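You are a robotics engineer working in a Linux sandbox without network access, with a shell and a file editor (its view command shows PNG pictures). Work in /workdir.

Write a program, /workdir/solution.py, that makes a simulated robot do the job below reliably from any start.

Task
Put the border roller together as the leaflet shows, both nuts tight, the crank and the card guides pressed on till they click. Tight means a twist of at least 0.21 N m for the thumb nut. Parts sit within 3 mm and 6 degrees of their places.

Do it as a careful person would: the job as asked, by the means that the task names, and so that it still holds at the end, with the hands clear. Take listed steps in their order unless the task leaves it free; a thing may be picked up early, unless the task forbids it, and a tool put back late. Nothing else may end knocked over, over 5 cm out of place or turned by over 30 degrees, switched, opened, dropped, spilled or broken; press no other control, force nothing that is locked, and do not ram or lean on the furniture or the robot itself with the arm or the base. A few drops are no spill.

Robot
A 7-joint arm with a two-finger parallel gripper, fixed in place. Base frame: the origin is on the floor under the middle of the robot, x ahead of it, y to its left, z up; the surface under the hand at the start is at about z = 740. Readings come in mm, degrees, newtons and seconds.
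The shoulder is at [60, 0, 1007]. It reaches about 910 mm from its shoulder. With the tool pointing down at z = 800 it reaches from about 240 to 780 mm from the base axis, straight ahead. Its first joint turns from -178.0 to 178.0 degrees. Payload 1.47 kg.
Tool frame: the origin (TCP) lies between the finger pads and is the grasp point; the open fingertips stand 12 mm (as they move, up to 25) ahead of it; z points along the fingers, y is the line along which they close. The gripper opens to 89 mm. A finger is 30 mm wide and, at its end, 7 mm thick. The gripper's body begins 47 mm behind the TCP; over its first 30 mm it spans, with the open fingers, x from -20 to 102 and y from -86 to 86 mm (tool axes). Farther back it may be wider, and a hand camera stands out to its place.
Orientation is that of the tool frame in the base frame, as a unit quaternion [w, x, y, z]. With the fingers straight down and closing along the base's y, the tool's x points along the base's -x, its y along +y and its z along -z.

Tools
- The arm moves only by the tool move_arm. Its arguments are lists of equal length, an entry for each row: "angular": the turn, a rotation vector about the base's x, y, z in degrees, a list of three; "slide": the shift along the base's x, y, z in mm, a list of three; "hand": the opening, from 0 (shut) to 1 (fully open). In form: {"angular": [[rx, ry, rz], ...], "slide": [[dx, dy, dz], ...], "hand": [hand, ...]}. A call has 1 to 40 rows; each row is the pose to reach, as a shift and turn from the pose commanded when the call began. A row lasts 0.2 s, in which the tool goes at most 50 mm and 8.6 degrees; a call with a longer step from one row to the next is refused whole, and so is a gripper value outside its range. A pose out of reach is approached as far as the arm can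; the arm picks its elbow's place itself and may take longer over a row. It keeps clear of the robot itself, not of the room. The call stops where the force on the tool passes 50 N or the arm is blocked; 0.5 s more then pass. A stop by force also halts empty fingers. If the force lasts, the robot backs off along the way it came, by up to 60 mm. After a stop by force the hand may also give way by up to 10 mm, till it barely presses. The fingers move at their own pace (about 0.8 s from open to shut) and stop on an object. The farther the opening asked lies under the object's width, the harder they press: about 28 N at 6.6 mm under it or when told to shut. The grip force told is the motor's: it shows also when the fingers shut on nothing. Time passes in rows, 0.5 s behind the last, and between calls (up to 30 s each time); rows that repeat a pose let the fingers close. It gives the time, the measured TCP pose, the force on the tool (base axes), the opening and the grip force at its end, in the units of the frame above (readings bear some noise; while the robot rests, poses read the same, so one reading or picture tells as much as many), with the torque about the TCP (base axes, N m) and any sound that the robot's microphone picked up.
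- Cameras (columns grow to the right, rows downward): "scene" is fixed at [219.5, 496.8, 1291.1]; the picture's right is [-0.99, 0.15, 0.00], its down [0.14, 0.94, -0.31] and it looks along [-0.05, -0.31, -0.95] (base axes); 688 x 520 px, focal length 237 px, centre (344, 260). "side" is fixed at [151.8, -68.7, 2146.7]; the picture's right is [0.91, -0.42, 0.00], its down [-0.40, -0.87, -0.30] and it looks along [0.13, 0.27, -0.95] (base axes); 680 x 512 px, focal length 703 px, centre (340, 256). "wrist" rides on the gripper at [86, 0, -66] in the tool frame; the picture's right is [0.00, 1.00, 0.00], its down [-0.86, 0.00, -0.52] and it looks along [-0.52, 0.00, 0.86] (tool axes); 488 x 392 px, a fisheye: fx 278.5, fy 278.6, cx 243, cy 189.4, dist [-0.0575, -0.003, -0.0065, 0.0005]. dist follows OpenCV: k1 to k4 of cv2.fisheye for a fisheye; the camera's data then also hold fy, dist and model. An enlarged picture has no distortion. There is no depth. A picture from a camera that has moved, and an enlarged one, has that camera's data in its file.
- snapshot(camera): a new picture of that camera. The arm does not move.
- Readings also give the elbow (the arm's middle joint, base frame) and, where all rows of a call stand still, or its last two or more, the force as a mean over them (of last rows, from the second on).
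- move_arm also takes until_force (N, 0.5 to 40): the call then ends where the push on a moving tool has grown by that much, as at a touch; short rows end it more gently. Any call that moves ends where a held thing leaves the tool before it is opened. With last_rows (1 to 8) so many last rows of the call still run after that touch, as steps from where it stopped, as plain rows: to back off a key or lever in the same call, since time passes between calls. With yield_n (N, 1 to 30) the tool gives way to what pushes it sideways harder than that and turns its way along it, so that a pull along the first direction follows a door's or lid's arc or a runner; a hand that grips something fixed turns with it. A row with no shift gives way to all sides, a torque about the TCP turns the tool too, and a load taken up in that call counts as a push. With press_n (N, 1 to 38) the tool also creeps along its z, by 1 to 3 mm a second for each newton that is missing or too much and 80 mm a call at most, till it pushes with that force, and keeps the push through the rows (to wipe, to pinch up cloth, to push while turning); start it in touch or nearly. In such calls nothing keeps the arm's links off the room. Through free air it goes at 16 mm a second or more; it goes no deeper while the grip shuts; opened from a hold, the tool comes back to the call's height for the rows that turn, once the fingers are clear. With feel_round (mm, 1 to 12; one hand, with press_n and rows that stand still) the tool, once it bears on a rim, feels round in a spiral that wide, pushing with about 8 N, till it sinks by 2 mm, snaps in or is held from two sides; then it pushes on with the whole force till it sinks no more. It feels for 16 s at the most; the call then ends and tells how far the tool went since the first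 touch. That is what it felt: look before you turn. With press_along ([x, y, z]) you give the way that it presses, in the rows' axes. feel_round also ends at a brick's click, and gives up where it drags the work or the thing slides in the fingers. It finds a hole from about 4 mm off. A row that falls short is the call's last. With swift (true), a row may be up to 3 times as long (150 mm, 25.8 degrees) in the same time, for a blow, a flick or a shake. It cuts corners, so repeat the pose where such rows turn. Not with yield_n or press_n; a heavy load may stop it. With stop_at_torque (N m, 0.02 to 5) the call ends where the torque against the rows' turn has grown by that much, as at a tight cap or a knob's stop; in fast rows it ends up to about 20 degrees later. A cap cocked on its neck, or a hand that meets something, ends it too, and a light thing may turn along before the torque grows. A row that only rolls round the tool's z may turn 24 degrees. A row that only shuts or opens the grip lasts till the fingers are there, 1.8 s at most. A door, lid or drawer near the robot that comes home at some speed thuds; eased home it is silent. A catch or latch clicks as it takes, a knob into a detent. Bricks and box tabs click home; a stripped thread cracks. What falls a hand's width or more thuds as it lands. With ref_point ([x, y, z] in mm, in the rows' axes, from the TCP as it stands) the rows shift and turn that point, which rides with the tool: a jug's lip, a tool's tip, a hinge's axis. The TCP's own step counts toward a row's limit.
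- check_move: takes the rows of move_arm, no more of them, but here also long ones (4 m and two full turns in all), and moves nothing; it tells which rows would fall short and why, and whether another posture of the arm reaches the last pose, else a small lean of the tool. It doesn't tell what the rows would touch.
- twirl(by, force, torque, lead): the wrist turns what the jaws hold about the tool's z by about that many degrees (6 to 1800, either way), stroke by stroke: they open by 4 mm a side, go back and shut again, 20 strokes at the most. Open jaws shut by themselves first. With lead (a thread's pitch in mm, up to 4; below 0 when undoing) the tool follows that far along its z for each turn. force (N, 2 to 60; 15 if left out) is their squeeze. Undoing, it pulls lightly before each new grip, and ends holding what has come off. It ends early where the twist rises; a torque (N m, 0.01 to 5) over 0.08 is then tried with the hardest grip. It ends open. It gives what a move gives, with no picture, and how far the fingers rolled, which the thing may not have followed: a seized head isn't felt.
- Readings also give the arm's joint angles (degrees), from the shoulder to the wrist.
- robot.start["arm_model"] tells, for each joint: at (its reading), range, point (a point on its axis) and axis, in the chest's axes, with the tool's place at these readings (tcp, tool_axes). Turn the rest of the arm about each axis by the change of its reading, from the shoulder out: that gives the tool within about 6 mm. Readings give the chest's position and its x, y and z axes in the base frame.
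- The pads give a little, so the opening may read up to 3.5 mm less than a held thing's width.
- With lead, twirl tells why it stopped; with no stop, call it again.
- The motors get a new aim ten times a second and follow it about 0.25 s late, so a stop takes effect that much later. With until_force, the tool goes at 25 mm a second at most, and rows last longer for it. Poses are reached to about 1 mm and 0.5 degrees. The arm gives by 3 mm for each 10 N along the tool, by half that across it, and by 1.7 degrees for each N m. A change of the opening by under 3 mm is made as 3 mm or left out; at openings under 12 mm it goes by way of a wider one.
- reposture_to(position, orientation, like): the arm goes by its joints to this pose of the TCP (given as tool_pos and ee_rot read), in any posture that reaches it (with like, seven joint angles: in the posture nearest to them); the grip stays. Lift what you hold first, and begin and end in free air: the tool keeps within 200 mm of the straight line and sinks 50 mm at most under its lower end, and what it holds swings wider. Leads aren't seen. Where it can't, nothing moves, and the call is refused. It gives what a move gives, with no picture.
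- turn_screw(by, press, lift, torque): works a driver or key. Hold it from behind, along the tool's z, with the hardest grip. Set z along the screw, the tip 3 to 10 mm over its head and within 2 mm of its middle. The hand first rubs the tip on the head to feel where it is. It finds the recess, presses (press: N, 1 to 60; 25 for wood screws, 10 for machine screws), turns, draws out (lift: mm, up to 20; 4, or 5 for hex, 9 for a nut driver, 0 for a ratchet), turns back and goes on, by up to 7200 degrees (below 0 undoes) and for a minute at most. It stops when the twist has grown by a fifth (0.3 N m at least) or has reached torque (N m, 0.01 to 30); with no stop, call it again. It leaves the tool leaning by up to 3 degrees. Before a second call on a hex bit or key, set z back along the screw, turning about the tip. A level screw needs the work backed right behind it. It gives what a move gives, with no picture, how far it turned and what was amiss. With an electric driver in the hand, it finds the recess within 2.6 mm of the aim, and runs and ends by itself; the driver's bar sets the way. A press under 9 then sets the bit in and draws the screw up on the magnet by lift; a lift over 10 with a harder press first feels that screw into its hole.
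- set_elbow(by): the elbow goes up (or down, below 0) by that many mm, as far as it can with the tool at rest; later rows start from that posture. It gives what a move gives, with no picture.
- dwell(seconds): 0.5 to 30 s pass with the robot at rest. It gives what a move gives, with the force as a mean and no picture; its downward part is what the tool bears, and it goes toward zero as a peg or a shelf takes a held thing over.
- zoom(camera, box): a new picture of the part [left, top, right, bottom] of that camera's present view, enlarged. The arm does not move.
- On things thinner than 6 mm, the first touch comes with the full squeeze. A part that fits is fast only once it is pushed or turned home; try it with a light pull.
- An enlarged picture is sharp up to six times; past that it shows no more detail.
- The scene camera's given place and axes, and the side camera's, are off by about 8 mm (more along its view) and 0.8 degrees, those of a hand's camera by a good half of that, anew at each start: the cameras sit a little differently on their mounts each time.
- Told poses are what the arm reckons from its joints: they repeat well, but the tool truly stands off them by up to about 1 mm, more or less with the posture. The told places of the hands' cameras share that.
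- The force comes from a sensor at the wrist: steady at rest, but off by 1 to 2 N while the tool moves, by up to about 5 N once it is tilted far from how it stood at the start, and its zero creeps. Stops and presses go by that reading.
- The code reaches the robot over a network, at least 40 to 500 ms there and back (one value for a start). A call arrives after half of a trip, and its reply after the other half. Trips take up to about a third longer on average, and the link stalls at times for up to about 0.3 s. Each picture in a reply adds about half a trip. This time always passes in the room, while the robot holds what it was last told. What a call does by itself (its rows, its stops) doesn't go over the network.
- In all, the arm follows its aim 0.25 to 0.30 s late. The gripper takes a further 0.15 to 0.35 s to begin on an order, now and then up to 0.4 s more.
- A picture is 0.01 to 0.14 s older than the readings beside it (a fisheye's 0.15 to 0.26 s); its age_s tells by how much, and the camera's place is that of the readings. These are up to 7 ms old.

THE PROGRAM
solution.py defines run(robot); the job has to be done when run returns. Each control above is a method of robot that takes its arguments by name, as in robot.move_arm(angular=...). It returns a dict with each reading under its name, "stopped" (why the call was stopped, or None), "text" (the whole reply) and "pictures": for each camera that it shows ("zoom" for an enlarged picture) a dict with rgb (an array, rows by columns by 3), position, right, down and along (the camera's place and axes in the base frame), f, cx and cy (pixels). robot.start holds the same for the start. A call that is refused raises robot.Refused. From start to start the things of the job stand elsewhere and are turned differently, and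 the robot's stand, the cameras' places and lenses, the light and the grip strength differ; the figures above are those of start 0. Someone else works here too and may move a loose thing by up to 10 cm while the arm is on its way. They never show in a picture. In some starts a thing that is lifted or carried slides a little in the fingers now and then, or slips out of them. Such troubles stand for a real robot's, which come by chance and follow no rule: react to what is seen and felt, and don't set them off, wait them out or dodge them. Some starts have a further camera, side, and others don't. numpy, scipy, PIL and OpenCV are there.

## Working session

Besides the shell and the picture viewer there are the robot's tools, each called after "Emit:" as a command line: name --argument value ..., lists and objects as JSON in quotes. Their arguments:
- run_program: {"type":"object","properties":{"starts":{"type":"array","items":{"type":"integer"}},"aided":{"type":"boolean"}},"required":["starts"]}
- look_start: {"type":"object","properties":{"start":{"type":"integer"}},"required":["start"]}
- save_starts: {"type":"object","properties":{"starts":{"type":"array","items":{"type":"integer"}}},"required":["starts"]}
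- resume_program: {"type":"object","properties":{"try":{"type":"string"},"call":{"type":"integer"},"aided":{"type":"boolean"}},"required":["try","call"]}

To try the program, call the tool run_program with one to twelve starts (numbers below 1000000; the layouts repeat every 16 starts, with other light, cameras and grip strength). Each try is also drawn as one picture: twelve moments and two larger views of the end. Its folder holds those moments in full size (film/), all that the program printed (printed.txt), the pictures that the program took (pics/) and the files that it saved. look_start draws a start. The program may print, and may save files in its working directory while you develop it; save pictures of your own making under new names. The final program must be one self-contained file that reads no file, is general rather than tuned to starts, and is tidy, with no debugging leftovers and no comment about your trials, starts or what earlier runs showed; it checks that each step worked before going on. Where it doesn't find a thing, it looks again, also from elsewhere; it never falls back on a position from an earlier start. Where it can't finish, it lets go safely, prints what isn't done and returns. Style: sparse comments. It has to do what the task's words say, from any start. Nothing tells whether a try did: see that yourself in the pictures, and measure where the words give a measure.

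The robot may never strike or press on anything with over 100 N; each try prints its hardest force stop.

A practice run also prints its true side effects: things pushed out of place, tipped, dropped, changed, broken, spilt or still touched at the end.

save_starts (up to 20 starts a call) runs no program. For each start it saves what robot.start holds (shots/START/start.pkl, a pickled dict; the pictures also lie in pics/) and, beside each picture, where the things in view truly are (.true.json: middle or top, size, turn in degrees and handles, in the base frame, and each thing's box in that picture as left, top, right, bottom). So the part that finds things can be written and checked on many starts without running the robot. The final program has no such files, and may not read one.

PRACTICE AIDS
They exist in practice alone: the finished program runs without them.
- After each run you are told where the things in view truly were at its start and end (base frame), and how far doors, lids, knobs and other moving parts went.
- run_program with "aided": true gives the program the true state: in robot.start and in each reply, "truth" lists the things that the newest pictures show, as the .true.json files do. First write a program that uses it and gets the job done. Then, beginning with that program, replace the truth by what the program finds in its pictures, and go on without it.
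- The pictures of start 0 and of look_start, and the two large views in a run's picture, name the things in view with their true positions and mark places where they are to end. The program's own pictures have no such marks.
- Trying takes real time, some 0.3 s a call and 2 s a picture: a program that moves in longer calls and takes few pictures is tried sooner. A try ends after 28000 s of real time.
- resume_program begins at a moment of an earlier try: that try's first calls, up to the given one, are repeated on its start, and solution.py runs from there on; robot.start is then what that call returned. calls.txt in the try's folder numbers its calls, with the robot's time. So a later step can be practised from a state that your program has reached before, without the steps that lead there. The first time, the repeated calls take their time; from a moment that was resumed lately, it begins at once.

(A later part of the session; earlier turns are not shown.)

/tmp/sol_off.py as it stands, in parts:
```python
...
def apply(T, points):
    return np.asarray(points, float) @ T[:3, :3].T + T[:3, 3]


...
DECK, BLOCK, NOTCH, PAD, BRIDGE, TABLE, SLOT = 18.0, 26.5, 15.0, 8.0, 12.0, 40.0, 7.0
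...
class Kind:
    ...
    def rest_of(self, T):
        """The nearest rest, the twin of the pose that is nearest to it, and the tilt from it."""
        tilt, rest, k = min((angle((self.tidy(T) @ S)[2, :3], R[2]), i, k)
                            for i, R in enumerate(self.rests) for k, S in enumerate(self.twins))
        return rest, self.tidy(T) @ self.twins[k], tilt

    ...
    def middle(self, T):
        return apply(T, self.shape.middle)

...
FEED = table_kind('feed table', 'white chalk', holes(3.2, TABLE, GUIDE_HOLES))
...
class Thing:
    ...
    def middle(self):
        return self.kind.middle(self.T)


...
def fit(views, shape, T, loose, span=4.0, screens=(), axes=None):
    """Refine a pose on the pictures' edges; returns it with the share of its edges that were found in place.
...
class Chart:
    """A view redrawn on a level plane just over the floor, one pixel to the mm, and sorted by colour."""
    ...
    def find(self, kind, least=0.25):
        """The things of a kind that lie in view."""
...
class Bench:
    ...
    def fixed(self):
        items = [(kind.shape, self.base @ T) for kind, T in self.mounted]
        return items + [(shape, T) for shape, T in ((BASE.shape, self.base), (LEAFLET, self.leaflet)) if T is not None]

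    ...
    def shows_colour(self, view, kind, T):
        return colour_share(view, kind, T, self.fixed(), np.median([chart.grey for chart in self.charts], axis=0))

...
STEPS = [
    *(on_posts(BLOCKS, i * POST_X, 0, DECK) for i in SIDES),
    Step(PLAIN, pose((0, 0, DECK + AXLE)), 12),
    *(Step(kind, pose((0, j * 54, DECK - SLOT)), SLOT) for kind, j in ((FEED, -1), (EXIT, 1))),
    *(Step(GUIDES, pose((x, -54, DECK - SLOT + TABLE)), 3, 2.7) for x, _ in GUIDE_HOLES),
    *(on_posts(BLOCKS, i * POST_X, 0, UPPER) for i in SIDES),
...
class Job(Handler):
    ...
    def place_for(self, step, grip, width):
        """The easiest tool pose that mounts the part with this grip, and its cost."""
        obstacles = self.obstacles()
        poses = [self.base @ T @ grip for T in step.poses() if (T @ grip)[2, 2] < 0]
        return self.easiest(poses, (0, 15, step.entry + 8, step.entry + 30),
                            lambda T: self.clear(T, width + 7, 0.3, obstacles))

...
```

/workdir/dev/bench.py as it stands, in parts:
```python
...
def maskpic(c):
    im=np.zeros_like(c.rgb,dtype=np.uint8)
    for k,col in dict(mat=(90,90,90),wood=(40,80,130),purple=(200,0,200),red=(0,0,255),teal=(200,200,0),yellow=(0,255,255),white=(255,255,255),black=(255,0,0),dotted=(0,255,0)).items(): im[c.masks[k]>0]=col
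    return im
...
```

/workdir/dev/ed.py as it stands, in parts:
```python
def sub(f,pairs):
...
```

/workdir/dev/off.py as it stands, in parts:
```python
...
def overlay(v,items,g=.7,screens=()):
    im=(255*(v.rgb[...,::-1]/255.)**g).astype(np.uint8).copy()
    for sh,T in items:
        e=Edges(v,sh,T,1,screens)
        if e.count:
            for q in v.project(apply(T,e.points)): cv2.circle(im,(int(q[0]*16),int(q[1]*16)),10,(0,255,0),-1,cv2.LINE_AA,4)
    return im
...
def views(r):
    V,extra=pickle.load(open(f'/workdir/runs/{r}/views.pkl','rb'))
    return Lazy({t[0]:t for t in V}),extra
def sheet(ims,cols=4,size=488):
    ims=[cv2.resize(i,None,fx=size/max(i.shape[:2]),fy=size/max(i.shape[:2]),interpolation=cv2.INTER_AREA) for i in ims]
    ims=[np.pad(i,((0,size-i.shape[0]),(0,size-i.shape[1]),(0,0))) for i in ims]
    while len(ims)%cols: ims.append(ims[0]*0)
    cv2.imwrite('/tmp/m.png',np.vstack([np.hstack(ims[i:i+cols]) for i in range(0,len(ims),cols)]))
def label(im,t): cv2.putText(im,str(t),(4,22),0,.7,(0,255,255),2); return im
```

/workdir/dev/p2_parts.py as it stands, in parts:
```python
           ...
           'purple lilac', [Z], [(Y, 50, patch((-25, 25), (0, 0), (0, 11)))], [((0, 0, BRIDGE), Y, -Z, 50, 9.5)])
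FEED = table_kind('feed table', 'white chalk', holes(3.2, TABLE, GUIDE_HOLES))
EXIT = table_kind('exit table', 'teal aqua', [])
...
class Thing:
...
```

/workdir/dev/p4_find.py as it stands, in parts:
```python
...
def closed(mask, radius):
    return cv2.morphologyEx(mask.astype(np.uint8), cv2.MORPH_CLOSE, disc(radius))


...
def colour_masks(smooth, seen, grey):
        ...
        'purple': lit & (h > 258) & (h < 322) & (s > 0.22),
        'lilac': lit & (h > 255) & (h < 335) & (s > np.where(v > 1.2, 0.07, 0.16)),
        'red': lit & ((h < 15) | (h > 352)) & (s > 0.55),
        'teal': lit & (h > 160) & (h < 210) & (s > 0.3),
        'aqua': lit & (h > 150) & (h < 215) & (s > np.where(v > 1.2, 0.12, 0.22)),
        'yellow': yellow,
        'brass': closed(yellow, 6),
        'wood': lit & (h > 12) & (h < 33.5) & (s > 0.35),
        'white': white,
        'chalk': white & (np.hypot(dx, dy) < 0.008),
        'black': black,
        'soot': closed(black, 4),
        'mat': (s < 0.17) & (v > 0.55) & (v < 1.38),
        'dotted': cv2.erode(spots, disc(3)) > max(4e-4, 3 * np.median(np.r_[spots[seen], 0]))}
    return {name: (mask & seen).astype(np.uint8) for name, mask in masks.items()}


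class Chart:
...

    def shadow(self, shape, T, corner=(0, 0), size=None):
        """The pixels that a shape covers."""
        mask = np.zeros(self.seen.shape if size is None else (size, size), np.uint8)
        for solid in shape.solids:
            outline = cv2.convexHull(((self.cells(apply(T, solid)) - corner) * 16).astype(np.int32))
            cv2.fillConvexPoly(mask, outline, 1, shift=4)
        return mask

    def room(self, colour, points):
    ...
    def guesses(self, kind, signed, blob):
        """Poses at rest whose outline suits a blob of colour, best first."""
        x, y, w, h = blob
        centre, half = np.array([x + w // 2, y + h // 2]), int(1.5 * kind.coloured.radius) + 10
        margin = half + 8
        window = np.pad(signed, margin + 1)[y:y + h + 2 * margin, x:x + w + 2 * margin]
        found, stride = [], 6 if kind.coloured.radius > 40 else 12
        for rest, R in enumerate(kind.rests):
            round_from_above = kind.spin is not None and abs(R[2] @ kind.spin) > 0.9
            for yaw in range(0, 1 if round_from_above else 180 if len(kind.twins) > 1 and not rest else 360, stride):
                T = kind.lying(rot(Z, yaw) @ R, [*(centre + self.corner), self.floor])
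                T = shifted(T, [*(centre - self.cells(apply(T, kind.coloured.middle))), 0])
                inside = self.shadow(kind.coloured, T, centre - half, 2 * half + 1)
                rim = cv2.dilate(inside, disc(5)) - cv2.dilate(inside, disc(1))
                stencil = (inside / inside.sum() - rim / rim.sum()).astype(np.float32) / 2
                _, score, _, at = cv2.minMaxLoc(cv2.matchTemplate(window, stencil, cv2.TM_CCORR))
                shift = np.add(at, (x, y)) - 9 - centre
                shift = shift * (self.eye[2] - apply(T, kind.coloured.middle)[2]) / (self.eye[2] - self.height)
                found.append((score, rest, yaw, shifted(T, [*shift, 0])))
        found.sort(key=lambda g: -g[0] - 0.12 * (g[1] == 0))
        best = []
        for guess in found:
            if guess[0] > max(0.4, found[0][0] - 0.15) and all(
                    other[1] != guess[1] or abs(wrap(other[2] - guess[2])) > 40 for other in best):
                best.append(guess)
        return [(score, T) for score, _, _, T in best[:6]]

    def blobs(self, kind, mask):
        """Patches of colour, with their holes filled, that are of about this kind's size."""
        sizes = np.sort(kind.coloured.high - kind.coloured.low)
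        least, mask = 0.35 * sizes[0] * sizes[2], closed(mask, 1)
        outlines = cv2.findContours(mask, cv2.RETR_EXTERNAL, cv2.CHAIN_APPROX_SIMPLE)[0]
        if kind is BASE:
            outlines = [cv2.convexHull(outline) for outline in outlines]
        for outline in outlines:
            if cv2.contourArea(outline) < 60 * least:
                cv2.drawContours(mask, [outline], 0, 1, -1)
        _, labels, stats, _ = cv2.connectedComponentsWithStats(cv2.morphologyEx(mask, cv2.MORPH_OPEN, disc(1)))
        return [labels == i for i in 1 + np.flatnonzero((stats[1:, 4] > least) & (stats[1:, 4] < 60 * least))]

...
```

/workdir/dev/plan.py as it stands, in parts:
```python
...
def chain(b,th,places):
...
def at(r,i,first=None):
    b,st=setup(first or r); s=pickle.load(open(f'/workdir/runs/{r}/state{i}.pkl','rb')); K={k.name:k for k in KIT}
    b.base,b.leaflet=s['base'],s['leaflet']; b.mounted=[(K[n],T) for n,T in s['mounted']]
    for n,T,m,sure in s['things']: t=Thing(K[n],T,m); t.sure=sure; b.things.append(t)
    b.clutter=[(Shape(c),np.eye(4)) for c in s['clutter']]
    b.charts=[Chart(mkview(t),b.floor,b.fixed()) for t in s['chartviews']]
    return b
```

```bash
cd /workdir/dev; cat p8_job.py dbg.py t_2.py plan.py off.py bench.py ed.py
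```

```text
# ---------------------------------------------------------------- the job

TWIST, PITCH = 0.28, 1.25


@dataclass
class Step:
    """A part and its pose on the base.

    entry: how far short of that pose it first meets anything.
    proud: how far short of it the part stands before it is pressed or screwed home.
    """
    kind: Kind
    place: np.ndarray
    entry: float
    proud: float = 0.0

    @property
    def way(self):
        return X if self.kind is CRANK else Z

    def poses(self):
        """The poses, all as good as each other, that the fingers can bring the part to."""
        T = shifted(self.place, self.proud * self.way)
        return [T @ turn(X, 90 * side) for side in SIDES] if self.kind is CRANK else self.kind.variants(T)


def on_posts(kind, x, y, z, proud=0.0):
    return Step(kind, pose((x, y, z)), POST_TOP - z - proud, proud)


UPPER, LID, AXLE = DECK + BLOCK, DECK + 2 * BLOCK, NOTCH + 5.7
STEPS = [
    *(on_posts(BLOCKS, i * POST_X, 0, DECK) for i in SIDES),
    Step(PLAIN, pose((0, 0, DECK + AXLE)), 12),
    *(Step(kind, pose((0, j * 54, DECK - SLOT)), SLOT) for kind, j in ((FEED, -1), (EXIT, 1))),
    *(Step(GUIDES, pose((x, -54, DECK - SLOT + TABLE)), 3, 2.7) for x, _ in GUIDE_HOLES),
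    *(on_posts(BLOCKS, i * POST_X, 0, UPPER) for i in SIDES),
    Step(DOTTED, pose((0, 0, UPPER + AXLE)), 12),
    *(on_posts(PADS, i * POST_X, 0, LID) for i in SIDES),
    on_posts(TOP, 0, 0, LID + PAD),
    *(on_posts(NUTS, i * POST_X, i * POST_Y, LID + PAD + BRIDGE, 8) for i in SIDES),
    Step(CRANK, pose((65, 0, UPPER + AXLE), rot(X, -90)), 16)]


class Job(Handler):
    brought = False

    def way(self, step):
        return self.base[:3, :3] @ step.way

    def place_for(self, step, grip, width):
        """The easiest tool pose that mounts the part with this grip, and its cost."""
        obstacles = self.obstacles()
        poses = [self.base @ T @ grip for T in step.poses() if (T @ grip)[2, 2] < 0]
        return self.easiest(poses, (0, 15, step.entry + 8, step.entry + 30),
                            lambda T: self.clear(T, width + 7, 0.3, obstacles))

    def play(self, kind):
        """How a mounted part stands off its place, in the base's axes."""
        place = next(T for mounted, T in self.mounted if mounted is kind)
        T = self.base @ place
        view = self.arm.view_of(apply(T, rect(86, 44, TABLE) if kind is FEED else along_x(rod(13, 40, 81))), 5)
        screens = [screen for screen in self.fixed() + self.in_hand() if screen[0] is not kind.shape]
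        found, share = fit([view], kind.shape, T, (1.5, 1.5, 0.2, 0.1, 0.1, 0.7), 2.5, screens)
        log('play', round(share, 2), offset(T, found))
        note(kind, [view], found, 'play')
        return inv(self.base) @ found @ inv(place) if share > 0.4 else np.eye(4)

    def line_up(self, step, goal, aside):
        """Hold the part just short of its goal on the base; returns the tool pose that takes it there."""
        arm, spin = self.arm, step.kind.spin
        for _ in range(3):
            self.check_held()
            if not self.check_base():
                raise Mishap('the base is not where it was')
            play = self.play(FEED) if step.kind is GUIDES else self.play(DOTTED) if step.kind is CRANK else np.eye(4)
            if spin is not None:
                R = (inv(self.base) @ arm.T @ self.held.T)[:3, :3]
                goal = pose(goal[:3, 3], swing(R @ spin, goal[:3, :3] @ spin) @ R)
            tool, way = self.base @ play @ goal @ inv(self.held.T), self.way(step)
            sight = (tool @ self.held.T)[:3, 3] - apply(tool, arm.mount[:3])
            tool = shifted(tool, aside * unit(sight - way * (sight @ way)))
            hover = shifted(tool, (step.entry + 6) * way)
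            far, turned = apart(arm.T, hover)
            if turned > 25 or not self.clear(tool, arm.width, 0, self.fixed()):
                raise Mishap(f'the {step.kind.name} sits badly in the fingers')
            arm.settle(hover)
            if far < 4 and turned < 3:
                break
        return tool

    def bring(self, step):
        """Carry the part to just short of its place; returns the pose on the base that it is to take."""
        arm, way = self.arm, self.way(step)
        tool, _ = self.place_for(step, inv(self.held.T), arm.width)
        if tool is None:
            raise Mishap(f'the {step.kind.name} sits badly in the fingers')
        hover = shifted(tool, (step.entry + 8) * way)
        above = max(0, self.floor + POST_TOP + 8 - self.held.kind.bottom(hover @ self.held.T))
        self.travel(shifted(hover, above * Z))
        if above > 1 and arm.feel(-above * Z, 6):
            raise Mishap('something is in the way')
        return inv(self.base) @ tool @ self.held.T

    def seat(self, step, goal):
        """Slide the part home, feeling for the way in where it catches."""
        arm = self.arm

        def short():
            return (arm.T[:3, 3] - tool[:3, 3]) @ way

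        for aside in (0, 1.2, -1.2, 2.4, -2.4):
            tool, way = self.line_up(step, goal, aside), self.way(step)
            log('hover', aside, offset(tool, shifted(arm.T, -short() * way)))
            arm.feel(-(short() + (1 if step.kind is GUIDES else 3)) * way, 12)
            log('seat', short(), arm.force, arm.sounds)
            if short() > 1.2 and step.kind is GUIDES:
                arm.feel(-3 * way, 8, 1.5)
                log('again', short(), arm.force)
            elif short() > 2:
                arm.rows([arm.T] * 3, press_n=10, feel_round=2.5, press_along=(-way).tolist())
                log('felt', short(), arm.force, said(arm.reading))
                if 2 < short() < step.entry - 2:
                    arm.feel(-(short() + 3) * way, 12)
                    log('on', short())
            if short() < (1.2 if step.kind is GUIDES else 2):
                if step.kind is CRANK and 'snap' not in arm.sounds and not arm.feel(-6 * way, 18, 1.5):
                    if 'snap' not in arm.sounds:
                        raise Mishap('the crank met no shaft')
                if arm.force @ way > 4:
                    arm.rows([shifted(arm.T, min(0.25 * arm.force @ way, 3) * way)] * 2)
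                return
            arm.line(shifted(arm.T, (step.entry + 8 - short()) * way), 6)
        raise Mishap(f'the {step.kind.name} does not go into its place')

    def press(self, step):
        """Push a guide or the crank home with the shut fingers."""
        arm, way, T = self.arm, self.way(step), self.base @ step.place
        if step.kind is GUIDES:
            poses = [grip_pose(apply(T, 16 * Z), rot(Z, a) @ X, -Z, 0, 0) for a in range(0, 360, 15)]
        else:
            poses = [grip_pose(apply(T, 30 * X), side * way, -Z, 0, 5) for side in SIDES]
        obstacles, back = self.obstacles(), (step.entry + step.proud + 5) * way
        start, _ = self.easiest([shifted(P, back) for P in poses], (0, 40, 80), lambda P: self.clear(P, 0, 4, obstacles))
        if start is None:
            raise Mishap(f'there is no room to press the {step.kind.name}')
        self.travel(shifted(start, 80 * Z))
        arm.jaws(0)
        arm.go(start)
        arm.settle(start)
        for force in (10, 18, 26):
            arm.feel(-((arm.T[:3, 3] - start[:3, 3] + back) @ way + 10) * way, force, 2.5)
            short = (arm.T[:3, 3] - start[:3, 3] + back) @ way
            log('press', short, arm.sounds)
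            if 'snap' in arm.sounds or short < -3:
                break
        arm.line(shifted(arm.T, 10 * way), 5)
        arm.rise(50)
        if 'snap' not in arm.sounds and not -1.5 < short < 1:
            raise Mishap(f'the {step.kind.name} did not click')

    def tighten(self, step):
        """Spin a nut down its post until the twist rises."""
        arm = self.arm
        grip, width = NUTS.grips[0]
        if self.held is None:
            tool, _ = self.place_for(step, grip, width)
            if tool is None:
                raise Mishap('there is no room to turn the thumb nut')
            self.travel(shifted(tool, 30 * Z), width + 12)
            arm.settle(shifted(tool, 30 * Z))
            arm.feel(-33 * Z, 4)
        home = (self.base @ step.place @ grip)[2, 3]
        self.held = arm.gripped = stopped = None
        for _ in range(6):
            stopped = arm.call('twirl', by=1800, force=20, torque=TWIST, lead=PITCH)
            log('twirl', arm.T[2, 3] - home, said(arm.reading))
            if stopped or arm.T[2, 3] < home - 6:
                break
        arm.opening = arm.width / FULL_WIDTH
        self.let_go(width + 14)
        self.check_base()
        if 'torque asked' not in (stopped or '') or not self.sits(step, near=True, home=True):
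            raise Mishap('the thumb nut is not tight')

    def seen_at(self, step, view, lift):
        """The part's pose and the share of its edges found, sought at a distance short of its place."""
        kind, T = step.kind, self.base @ shifted(step.place, lift * step.way)
        starts = [T @ turn(X, a) for a in range(-90, 91, 15)] if kind is CRANK else [T]
        loose = (1.5, 1.5, 2.5, 3, 3, 3)
        return max((fit([view], kind.shape, P, loose, 3, self.fixed()) for P in starts), key=lambda f: f[1])

    def sits(self, step, near, home=False):
        """Whether the part is seen in its place, or ready to be pressed or screwed home."""
        kind, T = step.kind, self.base @ step.place
        for yaw in ([None] if near else []) + [140, 230, 40]:
            if yaw is not None:
                self.arm.jaws(FULL_WIDTH)
                self.travel(self.vantage(kind.middle(T), 200, self.bearing(T[:3, 3]) + yaw, 55))
            view = self.arm.view_of(apply(T, kind.shape.vertices), 12)
            slack = 0 if home else step.entry - 4 if kind is CRANK else step.proud
            found, share = max((self.seen_at(step, view, lift) for lift in np.arange(0, slack + 2, 4)),
                               key=lambda f: f[1])
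            off = apply(inv(self.base), found[:3, 3]) - step.place[:3, 3]
            off -= step.way * np.clip(off @ step.way, 0, slack)
            colour = self.shows_colour(view, kind, found)
            log('sits', yaw, share, colour, off, kind.miss(found, T)[1])
            note(kind, [view], found, 'sits')
            if kind is DOTTED and stub_contrast([view], found) <= max(1, stub_contrast([view], found @ turn(Z, 180))):
                log('stub', stub_contrast([view], found), stub_contrast([view], found @ turn(Z, 180)))
                continue
            seen = share > (0.58 if kind in (DOTTED, CRANK) else 0.7) and colour > (0.24 if kind in (BLOCKS, CRANK) else 0.6)
            if seen and np.linalg.norm(off) < 2.5 and (kind is CRANK or kind.miss(found, T)[1] < 5 + slack):
                return True
        return False

    def mount(self, step):
        arm, kind, self.brought = self.arm, step.kind, False
        self.fetch(kind, [self.place_for(step, *grip)[1] for grip in kind.grips])
        goal, self.brought = self.bring(step), True
        arm.sounds.clear()
        self.seat(step, goal)
        if kind is not NUTS:
            self.let_go(arm.width + 7)
            if 'snap' not in arm.sounds and not self.sits(step, near=True):
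                raise Mishap(f'the {kind.name} is not in its place')

    def fasten(self, step):
        if step.kind is NUTS:
            self.tighten(step)
        elif step.kind in (GUIDES, CRANK) and 'snap' not in self.arm.sounds:
            self.press(step)

    def get_clear(self, step):
        """Draw back from whatever the hand was at, and see whether it still holds its part."""
        arm = self.arm
        arm.gripped = None
        if self.held:
            width = arm.width
            arm.rows([arm.T] * 4)
            if min(width, arm.width) < self.held_width - min(6, self.held_width / 2):
                self.held = None
            elif step.kind is CRANK and reach(arm.T @ self.held.T, self.base @ step.place) < step.entry + 3:
                arm.feel((step.entry + 5) * self.way(step), 10)
        height = self.floor + POST_TOP + 70 - arm.T[2, 3]
        for _ in range(3):
            if height > 0 and arm.feel(height * Z, 15) and self.held:
                self.held = None
                arm.jaws(arm.width + 10)
            height = min(self.floor + POST_TOP + 68 - arm.T[2, 3], height)
        if self.held:
            arm.gripped = arm.width

    def recover(self, step):
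        """Empty the hand and take stock; returns whether the step's part has come to its place anyhow."""
        arm = self.arm
        where = arm.T[:3, 3]
        self.get_clear(step)
        if not self.held:
            arm.jaws(FULL_WIDTH)
        self.refind_base()
        if self.held:
            self.brought = False
            self.put_aside()
            return False
        if self.brought and self.sits(step, near=False):
            return True
        if np.linalg.norm((where - self.base[:3, 3])[:2]) < 170:
            self.search_base(step.kind)
        self.look_round(where)
        return False

    def do(self, step):
        """One step of the leaflet, taken up again after mishaps."""
        troubled = False
        self.arm.sounds.clear()
        self.searches = 0
        for attempt in range(8):
            try:
                if not (troubled and self.recover(step)):
                    self.mount(step)
                self.fasten(step)
                self.mounted.append((step.kind, step.place))
                return
            except Mishap as mishap:
                log('MISHAP', mishap, traceback.format_exc().count('\n'), [f.name for f in traceback.extract_tb(mishap.__traceback__)][1:])
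                troubled = mishap
        raise troubled

    def get_ready(self):
        for attempt in range(4):
            try:
                self.calibrate(attempt)
                return self.survey()
            except Mishap as mishap:
                log('MISHAP', mishap)
                if attempt == 3:
                    raise
                self.arm.rise(max(0, self.floor + 200 - self.arm.T[2, 3]))

    def withdraw(self):
        """Leave the hand empty and well over the bench."""
        arm = self.arm
        if self.held:
            try:
                self.get_clear(STEPS[len(self.mounted)])
                if self.held:
                    self.put_aside()
            except Mishap:
                arm.gripped = None
                arm.feel(-250 * Z, 3)
                self.let_go(arm.width + 10)
        arm.rise(max(0, self.floor + 220 - arm.T[2, 3]))


def run(robot):
    job = Job(robot)
    try:
        job.get_ready()
        for step in STEPS:
            job.do(step)
        print('The border roller is assembled.')
    except (Mishap, Stuck, robot.Refused) as trouble:
        print(f'Stopped: {trouble}. Not done:', ', '.join(step.kind.name for step in STEPS[len(job.mounted):]))
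    job.withdraw()
import pickle,time as _t,traceback,os
np.set_printoptions(suppress=True,linewidth=170,precision=2)
class Spy:
    def __init__(s,robot): s.r=robot; s.start=robot.start; s.Refused=robot.Refused; s.n=0; s.truth=robot.start.get('truth',[]); s.pics=0
    def __getattr__(s,name):
        f=getattr(s.r,name)
        def g(**a):
            s.n+=1
            if s.n==1400: raise RuntimeError('too long')
            try: r=f(**a)
            except s.Refused as e:
                log('REFUSED',name,str(e)[:200]); raise
            if r.get('truth'): s.truth=r['truth']
            if r.get('stopped') and 'as much as was asked' not in r['stopped'] and name!='twirl' and 'feel_round' not in a: log('STOP',name,r['stopped'][:160],r['tool_pos'],r['width'])
            if r.get('heard') and r['heard']!='snap': log('HEARD',r['heard'])
            return r
        return g
VIEWS=[]
_view=Arm.view
def view(self,box=None):
    v=_view(self,box); VIEWS.append((self.robot.n,cv2.imencode('.png',v.rgb)[1],v.f,v.c,v.dist,v.frame,v.told,v.tool,self.width)); v.n=self.robot.n; return v
Arm.view=view
def dump(extra=None): pickle.dump((VIEWS,extra),open('views.pkl','wb'))
SPY=[None]
LOG=open('log.txt','w',buffering=1)
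def log(*a): print('  ',SPY[0].n,*[round(float(x),2) if isinstance(x,(float,np.floating)) else x for x in a],file=LOG)
def truth(name,near):
    c=[x for x in SPY[0].truth if x['name']==name]
    return min(c,key=lambda x:np.linalg.norm(np.array(x['centre'])-near)) if c else None
def save_state(j,i):
    pickle.dump(dict(mount=j.arm.mount,camera=j.arm.camera,floor=j.floor,base=j.base,leaflet=j.leaflet,things=[(t.kind.name,t.T,t.merit,t.sure) for t in j.things],clutter=[c.solids for c,_ in j.clutter],mounted=[(k.name,T) for k,T in j.mounted],charts=[(c.view.n) for c in j.charts],call=SPY[0].n),open(f'state{i}.pkl','wb'))
NOTES=[]
def note(kind,views,T,tag): NOTES.append((kind.name,[v.n for v in views],T,tag))
def dump(extra=None): pickle.dump((VIEWS,extra),open('views.pkl','wb')); pickle.dump(NOTES,open('notes.pkl','wb'))
def load_state(j,path):
    s=pickle.load(open(path,'rb')); K={k.name:k for k in KIT}
    j.arm.mount,j.arm.camera,j.floor,j.base,j.leaflet=[s[k] for k in ('mount','camera','floor','base','leaflet')]
    j.things=[]
    for n,T,m,sure in s['things']: t=Thing(K[n],T,m); t.sure=sure; j.things.append(t)
    j.clutter=[(Shape(c),np.eye(4)) for c in s['clutter']]; j.mounted=[(K[n],T) for n,T in s['mounted']]
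    for n,rgb,f,c,dist,frame,told,tool,w in s['chartviews']:
        v=View(dict(rgb=rgb if rgb.ndim==3 else cv2.imdecode(rgb,1),f=f[0],fy=f[1],cx=c[0],cy=c[1],position=told[:3,3],right=told[:3,0],down=told[:3,1],along=told[:3,2]),tool,w)
        v.c,v.dist,v.frame,v.n=c,dist,frame,n; j.charts.append(Chart(v,j.floor,j.fixed())); VIEWS.append((v.n,rgb,f,c,dist,frame,told,tool,w))
    j.arm.opening=s['opening']; SPY[0].n=s['call']
def save_state(j,i):
    ns=[c.view.n for c in j.charts]
    pickle.dump(dict(mount=j.arm.mount,camera=j.arm.camera,floor=j.floor,base=j.base,leaflet=j.leaflet,things=[(t.kind.name,t.T,t.merit,t.sure) for t in j.things],clutter=[c.solids for c,_ in j.clutter],mounted=[(k.name,T) for k,T in j.mounted],chartviews=[v for v in VIEWS if v[0] in ns],opening=j.arm.opening,call=SPY[0].n),open(f'state{i}.pkl','wb'))
def said(r):
    skip=('time','tool_pos','ee_rot','contact_force','moment','width','grip_force','joint','elbow','chest','mean force','truth','pictures')
    return ' | '.join(l[:260] for l in r['text'].split('\n') if l and not l.startswith(skip))+' '+str({k:v for k,v in r.items() if not k.startswith(skip+('text','stopped'))})[:200]
RESUME=None
def run(robot):
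    robot=SPY[0]=Spy(robot); now=robot.start
    if RESUME: robot.start=pickle.load(open(f'/workdir/runs/{RESUME[0]}/start.pkl','rb'))
    pickle.dump(robot.start,open('start.pkl','wb'))
    j=Job(robot); t=_t.process_time(); first=0; j.arm.reading=now
    try:
        if RESUME:
            load_state(j,f'/workdir/runs/{RESUME[0]}/state{RESUME[1]}.pkl'); first=RESUME[1]
            if os.path.exists('/workdir/dev/patch.py'): exec(open('/workdir/dev/patch.py').read())
        else:
            j.get_ready(); log('cal',j.arm.mount,j.base[:3,3],heading(j.base[:,0]),_t.process_time()-t)
            log(' | '.join(k.name[:5]+':'+''.join(' %.2f/%d'%(th.merit,k.rest_of(th.T)[0]) for th in j.things if th.kind is k) for k in KIT))
        for i,step in list(enumerate(STEPS))[first:]:
            print('STEP',i,step.kind.name,robot.n,'%.0f'%(_t.process_time()-t),file=LOG); save_state(j,i)
            j.do(step)
        print('DONE')
    except Exception as e: traceback.print_exc(file=LOG); print('FAILED',len(j.mounted),repr(e)[:100])
    try: j.withdraw()
    except Exception: traceback.print_exc(file=LOG)
    dump((j.base,j.leaflet,j.floor,robot.start.get('truth')))
import sys; sys.path.insert(0,'/workdir/dev')
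from bench import *
import sol_off
sol_off.log=lambda *a:None
def job(r):
    b,st=setup(r); s=pickle.load(open(f'/workdir/runs/{r}/state0.pkl','rb')); K={k.name:k for k in KIT}
    for n,T,m,sure in s['things']: t=Thing(K[n],T,m); t.sure=sure; b.things.append(t)
    for c in b.charts: b.note_clutter(c)
    return b
def chain(b,th,places):
    out=''
    for _ in range(7):
        if b.final_grasp(th,places): return out+'F'
        g=b.passing_grasp(th,places)
        if g is None:
            p=b.way_out(th)
            if p is None or out.count('n')>=3: return out+'X'
            th.T=shifted(th.T,p[1]); out+='n'; continue
        th.T=g.to@inv(g.tool)@th.T; k=th.kind
        if k.topple and len(out.replace('n',''))==0: r,T=0,(th.T if k is GUIDES else k.rest_of(th.T)[1]); th.T=k.lying(swing(T[:3,:3]@k.rests[0][2],Z)@T[:3,:3],[*th.middle[:2],b.floor])
        out+=str(th.kind.rest_of(th.T)[0])
    return out+'L'
def one(a):
    r,seed=a; cv2.setNumThreads(1)
    b=job(r); rng=np.random.default_rng(seed); out=r+': '
    for kind in KIT:
        step=next(s for s in STEPS if s.kind is kind)
        places=[b.place_for(step,*g)[1] for g in kind.grips]
        for rest in range(len(kind.rests)):
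            while True:
                T=kind.lying(rot(Z,rng.uniform(0,360))@kind.rests[rest],apply(b.leaflet,[rng.uniform(-340,340),rng.uniform(-380,-10),0]))
                if not touching(apply(T,kind.shape.skin),b.obstacles(),6): break
            th=Thing(kind,T,1); b.things.append(th); t=time.time()
            p=th.middle; c=chain(b,th,places); b.things.remove(th); t=time.time()-t
            out+=f' {kind.name[:3]}{rest}:{c}'+(f'({t:.0f}s)' if t>6 else '')+(f'@{p[:2].round()}r{np.linalg.norm(p[:2]-[60,0]):.0f}' if c[-1]!='F' else '')
    return out
if __name__=='__main__':
    with Pool(2) as p:
        for o in p.imap(one,[(r,i) for i,r in enumerate(sys.argv[1:])]): print(o,flush=True)
def at(r,i,first=None):
    b,st=setup(first or r); s=pickle.load(open(f'/workdir/runs/{r}/state{i}.pkl','rb')); K={k.name:k for k in KIT}
    b.base,b.leaflet=s['base'],s['leaflet']; b.mounted=[(K[n],T) for n,T in s['mounted']]
    for n,T,m,sure in s['things']: t=Thing(K[n],T,m); t.sure=sure; b.things.append(t)
    b.clutter=[(Shape(c),np.eye(4)) for c in s['clutter']]
    b.charts=[Chart(mkview(t),b.floor,b.fixed()) for t in s['chartviews']]
    return b
import pickle,sys,time,glob,json
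src=''.join(open(f).read()+'\n\n' for f in sorted(glob.glob('/workdir/dev/p[0-9]_*.py')))
open('/tmp/sol_off.py','w').write(src); sys.path.insert(0,'/tmp')
from sol_off import *
np.set_printoptions(suppress=True,linewidth=170,precision=2)
def load(r):
    return {k:View(p,pose(p['tp'],p['tR']),p.get('w',88.7)) for k,p in pickle.load(open(f'/workdir/runs/{r}/shots.pkl','rb')).items()}
def overlay(v,items,g=.7,screens=()):
    im=(255*(v.rgb[...,::-1]/255.)**g).astype(np.uint8).copy()
    for sh,T in items:
        e=Edges(v,sh,T,1,screens)
        if e.count:
            for q in v.project(apply(T,e.points)): cv2.circle(im,(int(q[0]*16),int(q[1]*16)),10,(0,255,0),-1,cv2.LINE_AA,4)
    return im
def P(x,y,yaw,z=746): return pose([x,y,z],rot(Z,yaw))
M0=np.array([86,0,-65.5,0,0,0.])
class Lazy(dict):
    def __getitem__(s,n):
        n,rgb,f,c,dist,frame,told,tool,w=dict.__getitem__(s,n)
        v=View(dict(rgb=rgb if rgb.ndim==3 else cv2.imdecode(rgb,1),f=f[0],fy=f[1],cx=c[0],cy=c[1],position=told[:3,3],right=told[:3,0],down=told[:3,1],along=told[:3,2]),tool,w)
        v.c,v.dist,v.frame,v.n=c,dist,frame,n; return v
def views(r):
    V,extra=pickle.load(open(f'/workdir/runs/{r}/views.pkl','rb'))
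    return Lazy({t[0]:t for t in V}),extra
def sheet(ims,cols=4,size=488):
    ims=[cv2.resize(i,None,fx=size/max(i.shape[:2]),fy=size/max(i.shape[:2]),interpolation=cv2.INTER_AREA) for i in ims]
    ims=[np.pad(i,((0,size-i.shape[0]),(0,size-i.shape[1]),(0,0))) for i in ims]
    while len(ims)%cols: ims.append(ims[0]*0)
    cv2.imwrite('/tmp/m.png',np.vstack([np.hstack(ims[i:i+cols]) for i in range(0,len(ims),cols)]))
def label(im,t): cv2.putText(im,str(t),(4,22),0,.7,(0,255,255),2); return im
import sys; sys.path.insert(0,'/workdir/dev')
from off import *
from multiprocessing import Pool
import os
def mkview(t):
    n,rgb,f,c,dist,frame,told,tool,w=t
    v=View(dict(rgb=rgb if rgb.ndim==3 else cv2.imdecode(rgb,1),f=f[0],fy=f[1],cx=c[0],cy=c[1],position=told[:3,3],right=told[:3,0],down=told[:3,1],along=told[:3,2]),tool,w)
    v.c,v.dist,v.frame,v.n=c,dist,frame,n; return v
def truth_of(r):
    s=int(r.split('start')[1])%16
    return pickle.load(open(f'/workdir/dev/truth.pkl','rb'))[s]
def setup(r):
    s=pickle.load(open(f'/workdir/runs/{r}/state0.pkl','rb')); st=pickle.load(open(f'/workdir/runs/{r}/start.pkl','rb'))
    class R: start=st; Refused=Exception
    b=Job(R()); b.floor,b.base,b.leaflet,b.arm.mount=s['floor'],s['base'],s['leaflet'],s['mount']
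    b.charts=[Chart(mkview(t),b.floor,b.fixed()) for t in s['chartviews']]
    return b,st
def one(r):
    cv2.setNumThreads(1)
    b,st=setup(r); t=time.time(); b.take_stock([th for c in b.charts for th in b.detect(c)])
    tr=st.get('truth') or truth_of(r); out=r[4:]+' %.0fs '%(time.time()-t); miss=[]; used=set()
    for k in KIT:
        out+='|'+k.name[:3]
        for x in [x for x in tr if x['name']==k.name]:
            c=[th for th in b.things if th.kind is k and np.linalg.norm(th.middle-x['centre'])<9]
            if c: out+=' %02.0f%s'%(c[0].merit*100,'r%d'%k.rest_of(c[0].T)[0] if k.rest_of(c[0].T)[0] else ''); used.add(id(c[0]))
            else: out+=' --'
            if not c or c[0].merit<0.45: miss.append((r,k.name,x['centre']))
        f=[th.merit for th in b.things if th.kind is k and id(th) not in used and (th.merit>0.38 or k is CRANK)]
        if f: out+=' F'+','.join('%02.0f'%(m*100) for m in f)
    return out,miss
def maskpic(c):
    im=np.zeros_like(c.rgb,dtype=np.uint8)
    for k,col in dict(mat=(90,90,90),wood=(40,80,130),purple=(200,0,200),red=(0,0,255),teal=(200,200,0),yellow=(0,255,255),white=(255,255,255),black=(255,0,0),dotted=(0,255,0)).items(): im[c.masks[k]>0]=col
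    return im
if __name__=='__main__':
    with Pool(2) as p: res=p.map(one,sys.argv[1:])
    miss=[]
    for o,m in res: print(o); miss+=m
    ims=[]
    for r,name,p in miss[:24]:
        b,_=setup(r); p=np.array(p,float)
        def sc(c):
            q=c.cells(p).astype(int); w=np.pad(c.seen,400)[q[1]+360:q[1]+440,q[0]+360:q[0]+440] if (q>-300).all() else np.zeros(1)
            return w.sum()
        c=max(b.charts,key=sc); q=c.cells(p).astype(int).clip(-300,1000); h=75
        cut=lambda im: np.pad(im,((500,500),(500,500),(0,0)))[q[1]+500-h:q[1]+500+h,q[0]+500-h:q[0]+500+h]
        a=cut((255*(c.rgb[...,::-1]/255)**.7).astype(np.uint8)).copy(); cv2.putText(a,r.split('start')[1]+name[:4],(2,12),0,.45,(0,255,255),1)
        ims+=[a,cut(maskpic(c))]
    if ims: sheet(ims,10,150)
def sub(f,pairs):
    s=open(f).read()
    for a,b in pairs:
        if isinstance(a,tuple):
            i=s.index(a[0]); j=s.index(a[1],i) if a[1] else len(s); s=s[:i]+b+s[j:]
        else:
            assert a in s,(f,a); s=s.replace(a,b)
    open(f,'w').write(s)
```

```bash
cd /workdir/dev; sed -n '/STEP 3/,$p' ../runs/026_start23/log.txt | cut -c1-200 | head -60; rm -f /tmp/m.png; cat > /tmp/a.py <<'E'
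import sys; sys.path.insert(0,'/workdir/dev')
from plan import *
V,_=views('026_start23')
print([n for n in V.keys() if 165<n<220])
sheet([label(V[n].rgb[...,::-1].copy(),n) for n in (176,179,183)],3,500)
E
OMP_NUM_THREADS=1 python3 /tmp/a.py
```

```text
STEP 3 feed table 135 39
   140 examine feed table [0.91, 0.46, 0.91] (0, 0.00041621881193785554) [333.69 323.94 765.63]
   145 moved? 0.31 [-1.56  0.4  -0.    0.01 -0.01 -0.09]
   149 examine feed table [0.46] (0, 20.244073802236713) [335.82 321.92 764.37]
   156 examine feed table [0.9, 0.9] (0, 0.00045233488577672056) [283.97 391.93 765.63]
   161 take True lean 0 0.87 [ 0.27 -0.28  0.01 -0.   -0.    0.02] [283.98 392.32 765.63]
   164 gripped 44.1 [-0.03  0.57  0.15  0.06 -0.15  0.05]
   169 STOP move_arm stopped in row 4: the held thing left the tool; the commanded pose is now the measured one [442.6, 129.3, 895.1] 32.8
   169 MISHAP the part slipped out of the fingers 26 ['mount', 'bring', 'feel', 'line', 'rows', 'call']
   174 base 0.63 [-0.3  -0.17  0.05  0.    0.01 -0.21]
Traceback (most recent call last):
  File "solution.py", line 2097, in run
    j.do(step)
    ~~~~^^^^^^
  File "solution.py", line 1983, in do
    self.mount(step)
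    ~~~~~~~~~~^^^^^^
  File "solution.py", line 1921, in mount
    self.fetch(kind, [self.place_for(step, *grip)[1] for grip in kind.grips])
    ~~~~~~~~~~^^^^^^^^^^^^^^^^^^^^^^^^^^^^^^^^^^^^^^^^^^^^^^^^^^^^^^^^^^^^^^^
  File "solution.py", line 1568, in fetch
    thing = self.next_thing(kind)
  File "solution.py", line 1523, in next_thing
    raise Stuck(f'no {kind.name} is to be had')
<run_path>.Stuck: no feed table is to be had
[174, 176, 179, 183, 187, 191, 194, 197, 199, 202, 205, 208, 212, 216, 219]
```

View /tmp/m.png

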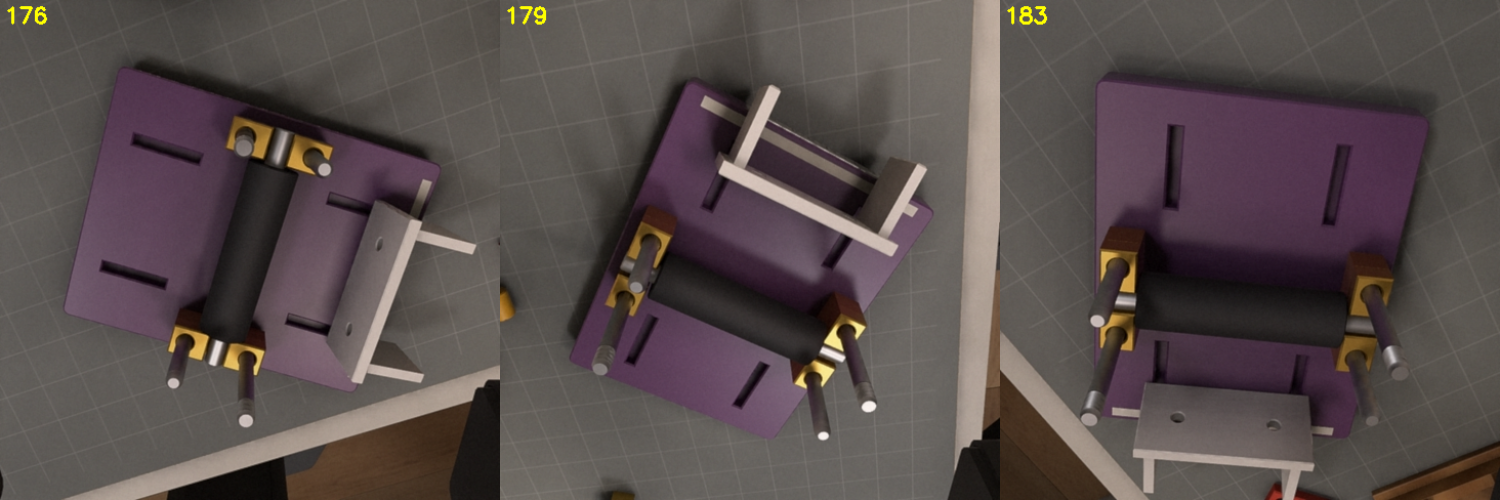

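```bash
cd /workdir/dev; rm -f /tmp/m.png; cat > /tmp/a.py <<'E'
import sys; sys.path.insert(0,'/workdir/dev')
from plan import *
V,_=views('026_start23'); b=at('026_start23',3); kind=FEED
vs=[V[n] for n in (176,179,183)]; ims=[]
for v in vs:
    c=Chart(v,b.floor+DECK); print(c.grey)
    g=c.find(kind,0.0)
    print([(round(t.merit,2),kind.rest_of(t.T)[0],t.middle.round()) for t in g])
    ims+=[c.rgb[...,::-1].astype(np.uint8),maskpic(c)]
sheet(ims,2,500)
E
OMP_NUM_THREADS=1 python3 /tmp/a.py
```

```text
[93.8  87.31 85.76]
[]
[102.1   95.78  93.75]
[]
[85.73 78.37 77.71]
[]
```

View /tmp/m.png

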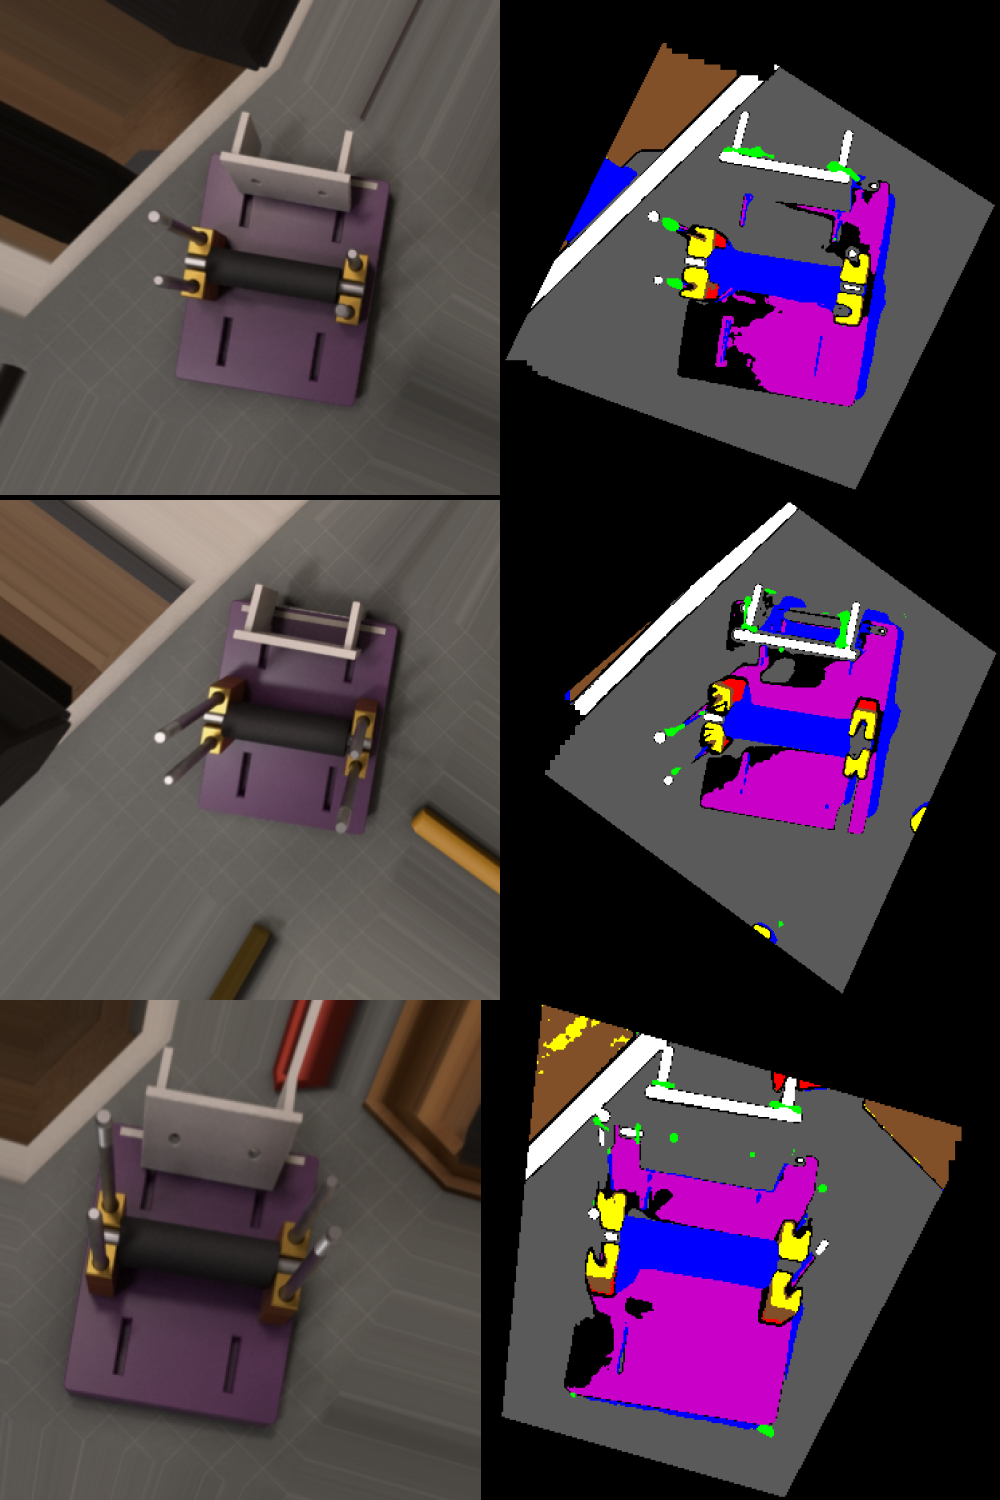

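```bash
cd /workdir/dev; cp -r /workdir/dev /tmp/dev_bak_0105; cat > /tmp/e.py <<'E'
import sys; sys.path.insert(0,'/workdir/dev')
from ed import sub
sub('p4_find.py',[
("""    def shadow(self, shape, T, corner=(0, 0), size=None):
        \"\"\"The pixels that a shape covers.\"\"\"
        mask = np.zeros(self.seen.shape if size is None else (size, size), np.uint8)
        for solid in shape.solids:
            outline = cv2.convexHull(((self.cells(apply(T, solid)) - corner) * 16).astype(np.int32))
            cv2.fillConvexPoly(mask, outline, 1, shift=4)
        return mask
""","""    def shadow(self, shape, T, corner=(0, 0), size=None, depth=np.inf):
        \"\"\"The pixels that a shape covers, or those of its corners that lie within a depth from its top.\"\"\"
        mask = np.zeros(self.seen.shape if size is None else (size, size), np.uint8)
        lowest = apply(T, shape.vertices)[:, 2].max() - depth
        for solid in shape.solids:
            points = apply(T, solid)
            cells = self.cells(points[points[:, 2] > lowest]) - corner
            if len(cells):
                cv2.fillConvexPoly(mask, cv2.convexHull((cells * 16).astype(np.int32)), 1, shift=4)
        return mask
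"""),
("""                stencil = (inside / inside.sum()""","""                if kind is FEED and rest in (1, 2):  # in the shade, white is as grey as the mat
                    inside = self.shadow(kind.coloured, T, centre - half, 2 * half + 1, 12)
                stencil = (inside / inside.sum()"""),
("""        least, mask = 0.35 * sizes[0] * sizes[2], closed(mask, 1)
""","""        least, most, mask = np.array([0.15 if kind is FEED else 0.35, 21]) * sizes[0] * sizes[2], closed(mask, 1)
""".replace("least, most, mask =","(least, most), mask =")),
("< 60 * least:","< most:"),("(stats[1:, 4] < 60 * least)","(stats[1:, 4] < most)"),
("""        'white': white,
""","""        'white': white,
        'ivory': closed(white, 5),
"""),
])
sub('p2_parts.py',[("'white chalk'","'white chalk ivory'")])
E
python3 /tmp/e.py; rm -f /tmp/m.png; cat > /tmp/a.py <<'E'
import sys; sys.path.insert(0,'/workdir/dev')
from plan import *
V,_=views('026_start23'); b=at('026_start23',3); kind=FEED
vs=[V[n] for n in (176,179,183)]; ims=[]; G=[]
for v in vs:
    c=Chart(v,b.floor+DECK); t0=time.time()
    g=c.find(kind,0.0); G+=g
    print([(round(t.merit,2),kind.rest_of(t.T)[0],t.middle.round()) for t in g],time.time()-t0)
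fits=[fit(vs,kind.shape,t.T,(6,6,6,15,15,10),6,b.fixed()) for t in G]
for T,s in fits: print(s,kind.middle(T),kind.rest_of(T)[::2],[b.shows_colour(v,kind,T) for v in vs])
T=max(fits,key=lambda f:f[1])[0]
sheet([overlay(v,[(kind.shape,T)]) for v in vs],3,500)
th=Thing(kind,T,1); b.things=[t for t in b.things if t.kind is not FEED]+[th]
places=[b.place_for(STEPS[3],*g)[1] for g in kind.grips]
print(chain(b,th,places))
E
OMP_NUM_THREADS=1 python3 /tmp/a.py
```

```text
[(0.13, 2, array([454.,  96., 784.])), (0.08, 2, array([303., 145., 784.])), (0.11, 2, array([382.,  67., 784.])), (0.1, 2, array([383.,  60., 778.])), (0.04, 2, array([328., 127., 784.])), (0.61, 2, array([447.,  99., 783.])), (0.11, 2, array([383.,  60., 778.])), (0.11, 2, array([307., 141., 784.]))] 3.828693389892578
[(0.09, 2, array([323., 102., 784.])), (0.62, 2, array([448.,  99., 784.])), (0.1, 2, array([307., 118., 784.])), (0.04, 2, array([402.,  73., 778.]))] 2.167891025543213
[(0.1, 2, array([364.,  92., 784.])), (0.47, 2, array([447., 100., 784.])), (0.13, 2, array([356., 100., 784.]))] 1.669844627380371
0.4960998439937597 [452.54 100.14 783.22] (2, 2.762900016347856) [0.9972260748959778, 1.0, 0.991166077738516]
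0.22972972972972974 [298.36 146.15 777.88] (2, 2.939331474396872) [0.9906542056074766, 0.9692780337941628, 1.0]
0.2558139534883721 [380.8   66.41 780.16] (2, 2.886610514085106) [0.7373737373737373, 1.0, 0.7489711934156379]
0.2450199203187251 [384.49  62.69 779.86] (2, 3.0537721191817067) [0.7724867724867724, 1.0, 0.7408993576017131]
0.09090909090909091 [328.84 127.24 786.  ] (2, 5.187058921484541) [0.9332161687170475, 0.9640387275242047, 0.8215384615384616]
0.754601226993865 [447.37  99.2  783.2 ] (2, 2.7940805420286385) [1.0, 1.0, 1.0]
0.24701195219123506 [384.33  62.84 779.84] (2, 3.077205216105891) [0.7715289982425307, 1.0, 0.7435897435897436]
0.25 [304.38 139.99 777.29] (2, 3.6203104148705703) [0.978494623655914, 0.96602658788774, 0.963302752293578]
0.24867724867724866 [322.61  99.11 787.55] (2, 8.863581532971939) [0.6666666666666666, 0.9588477366255144, 0.3656716417910448]
0.7530674846625767 [447.37  99.2  783.2 ] (2, 2.7942190073918427) [1.0, 1.0, 1.0]
0.2730263157894737 [306.87 115.36 788.53] (2, 8.865788695606742) [0.8029661016949152, 0.9422310756972112, 0.5242718446601942]
0.1784313725490196 [400.43  71.79 775.38] (2, 9.826432196830703) [0.9690721649484536, 1.0, 0.8806818181818182]
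0.11812297734627832 [365.79  93.01 784.84] (2, 5.016425156677182) [0.880718954248366, 0.9898255813953488, 0.8623326959847036]
0.7530674846625767 [447.37  99.2  783.2 ] (2, 2.7941547000673808) [1.0, 1.0, 1.0]
0.13987138263665594 [356.78 101.4  783.92] (2, 4.323001445011338) [0.8913043478260869, 0.9843971631205674, 0.8458333333333333]
10F
```

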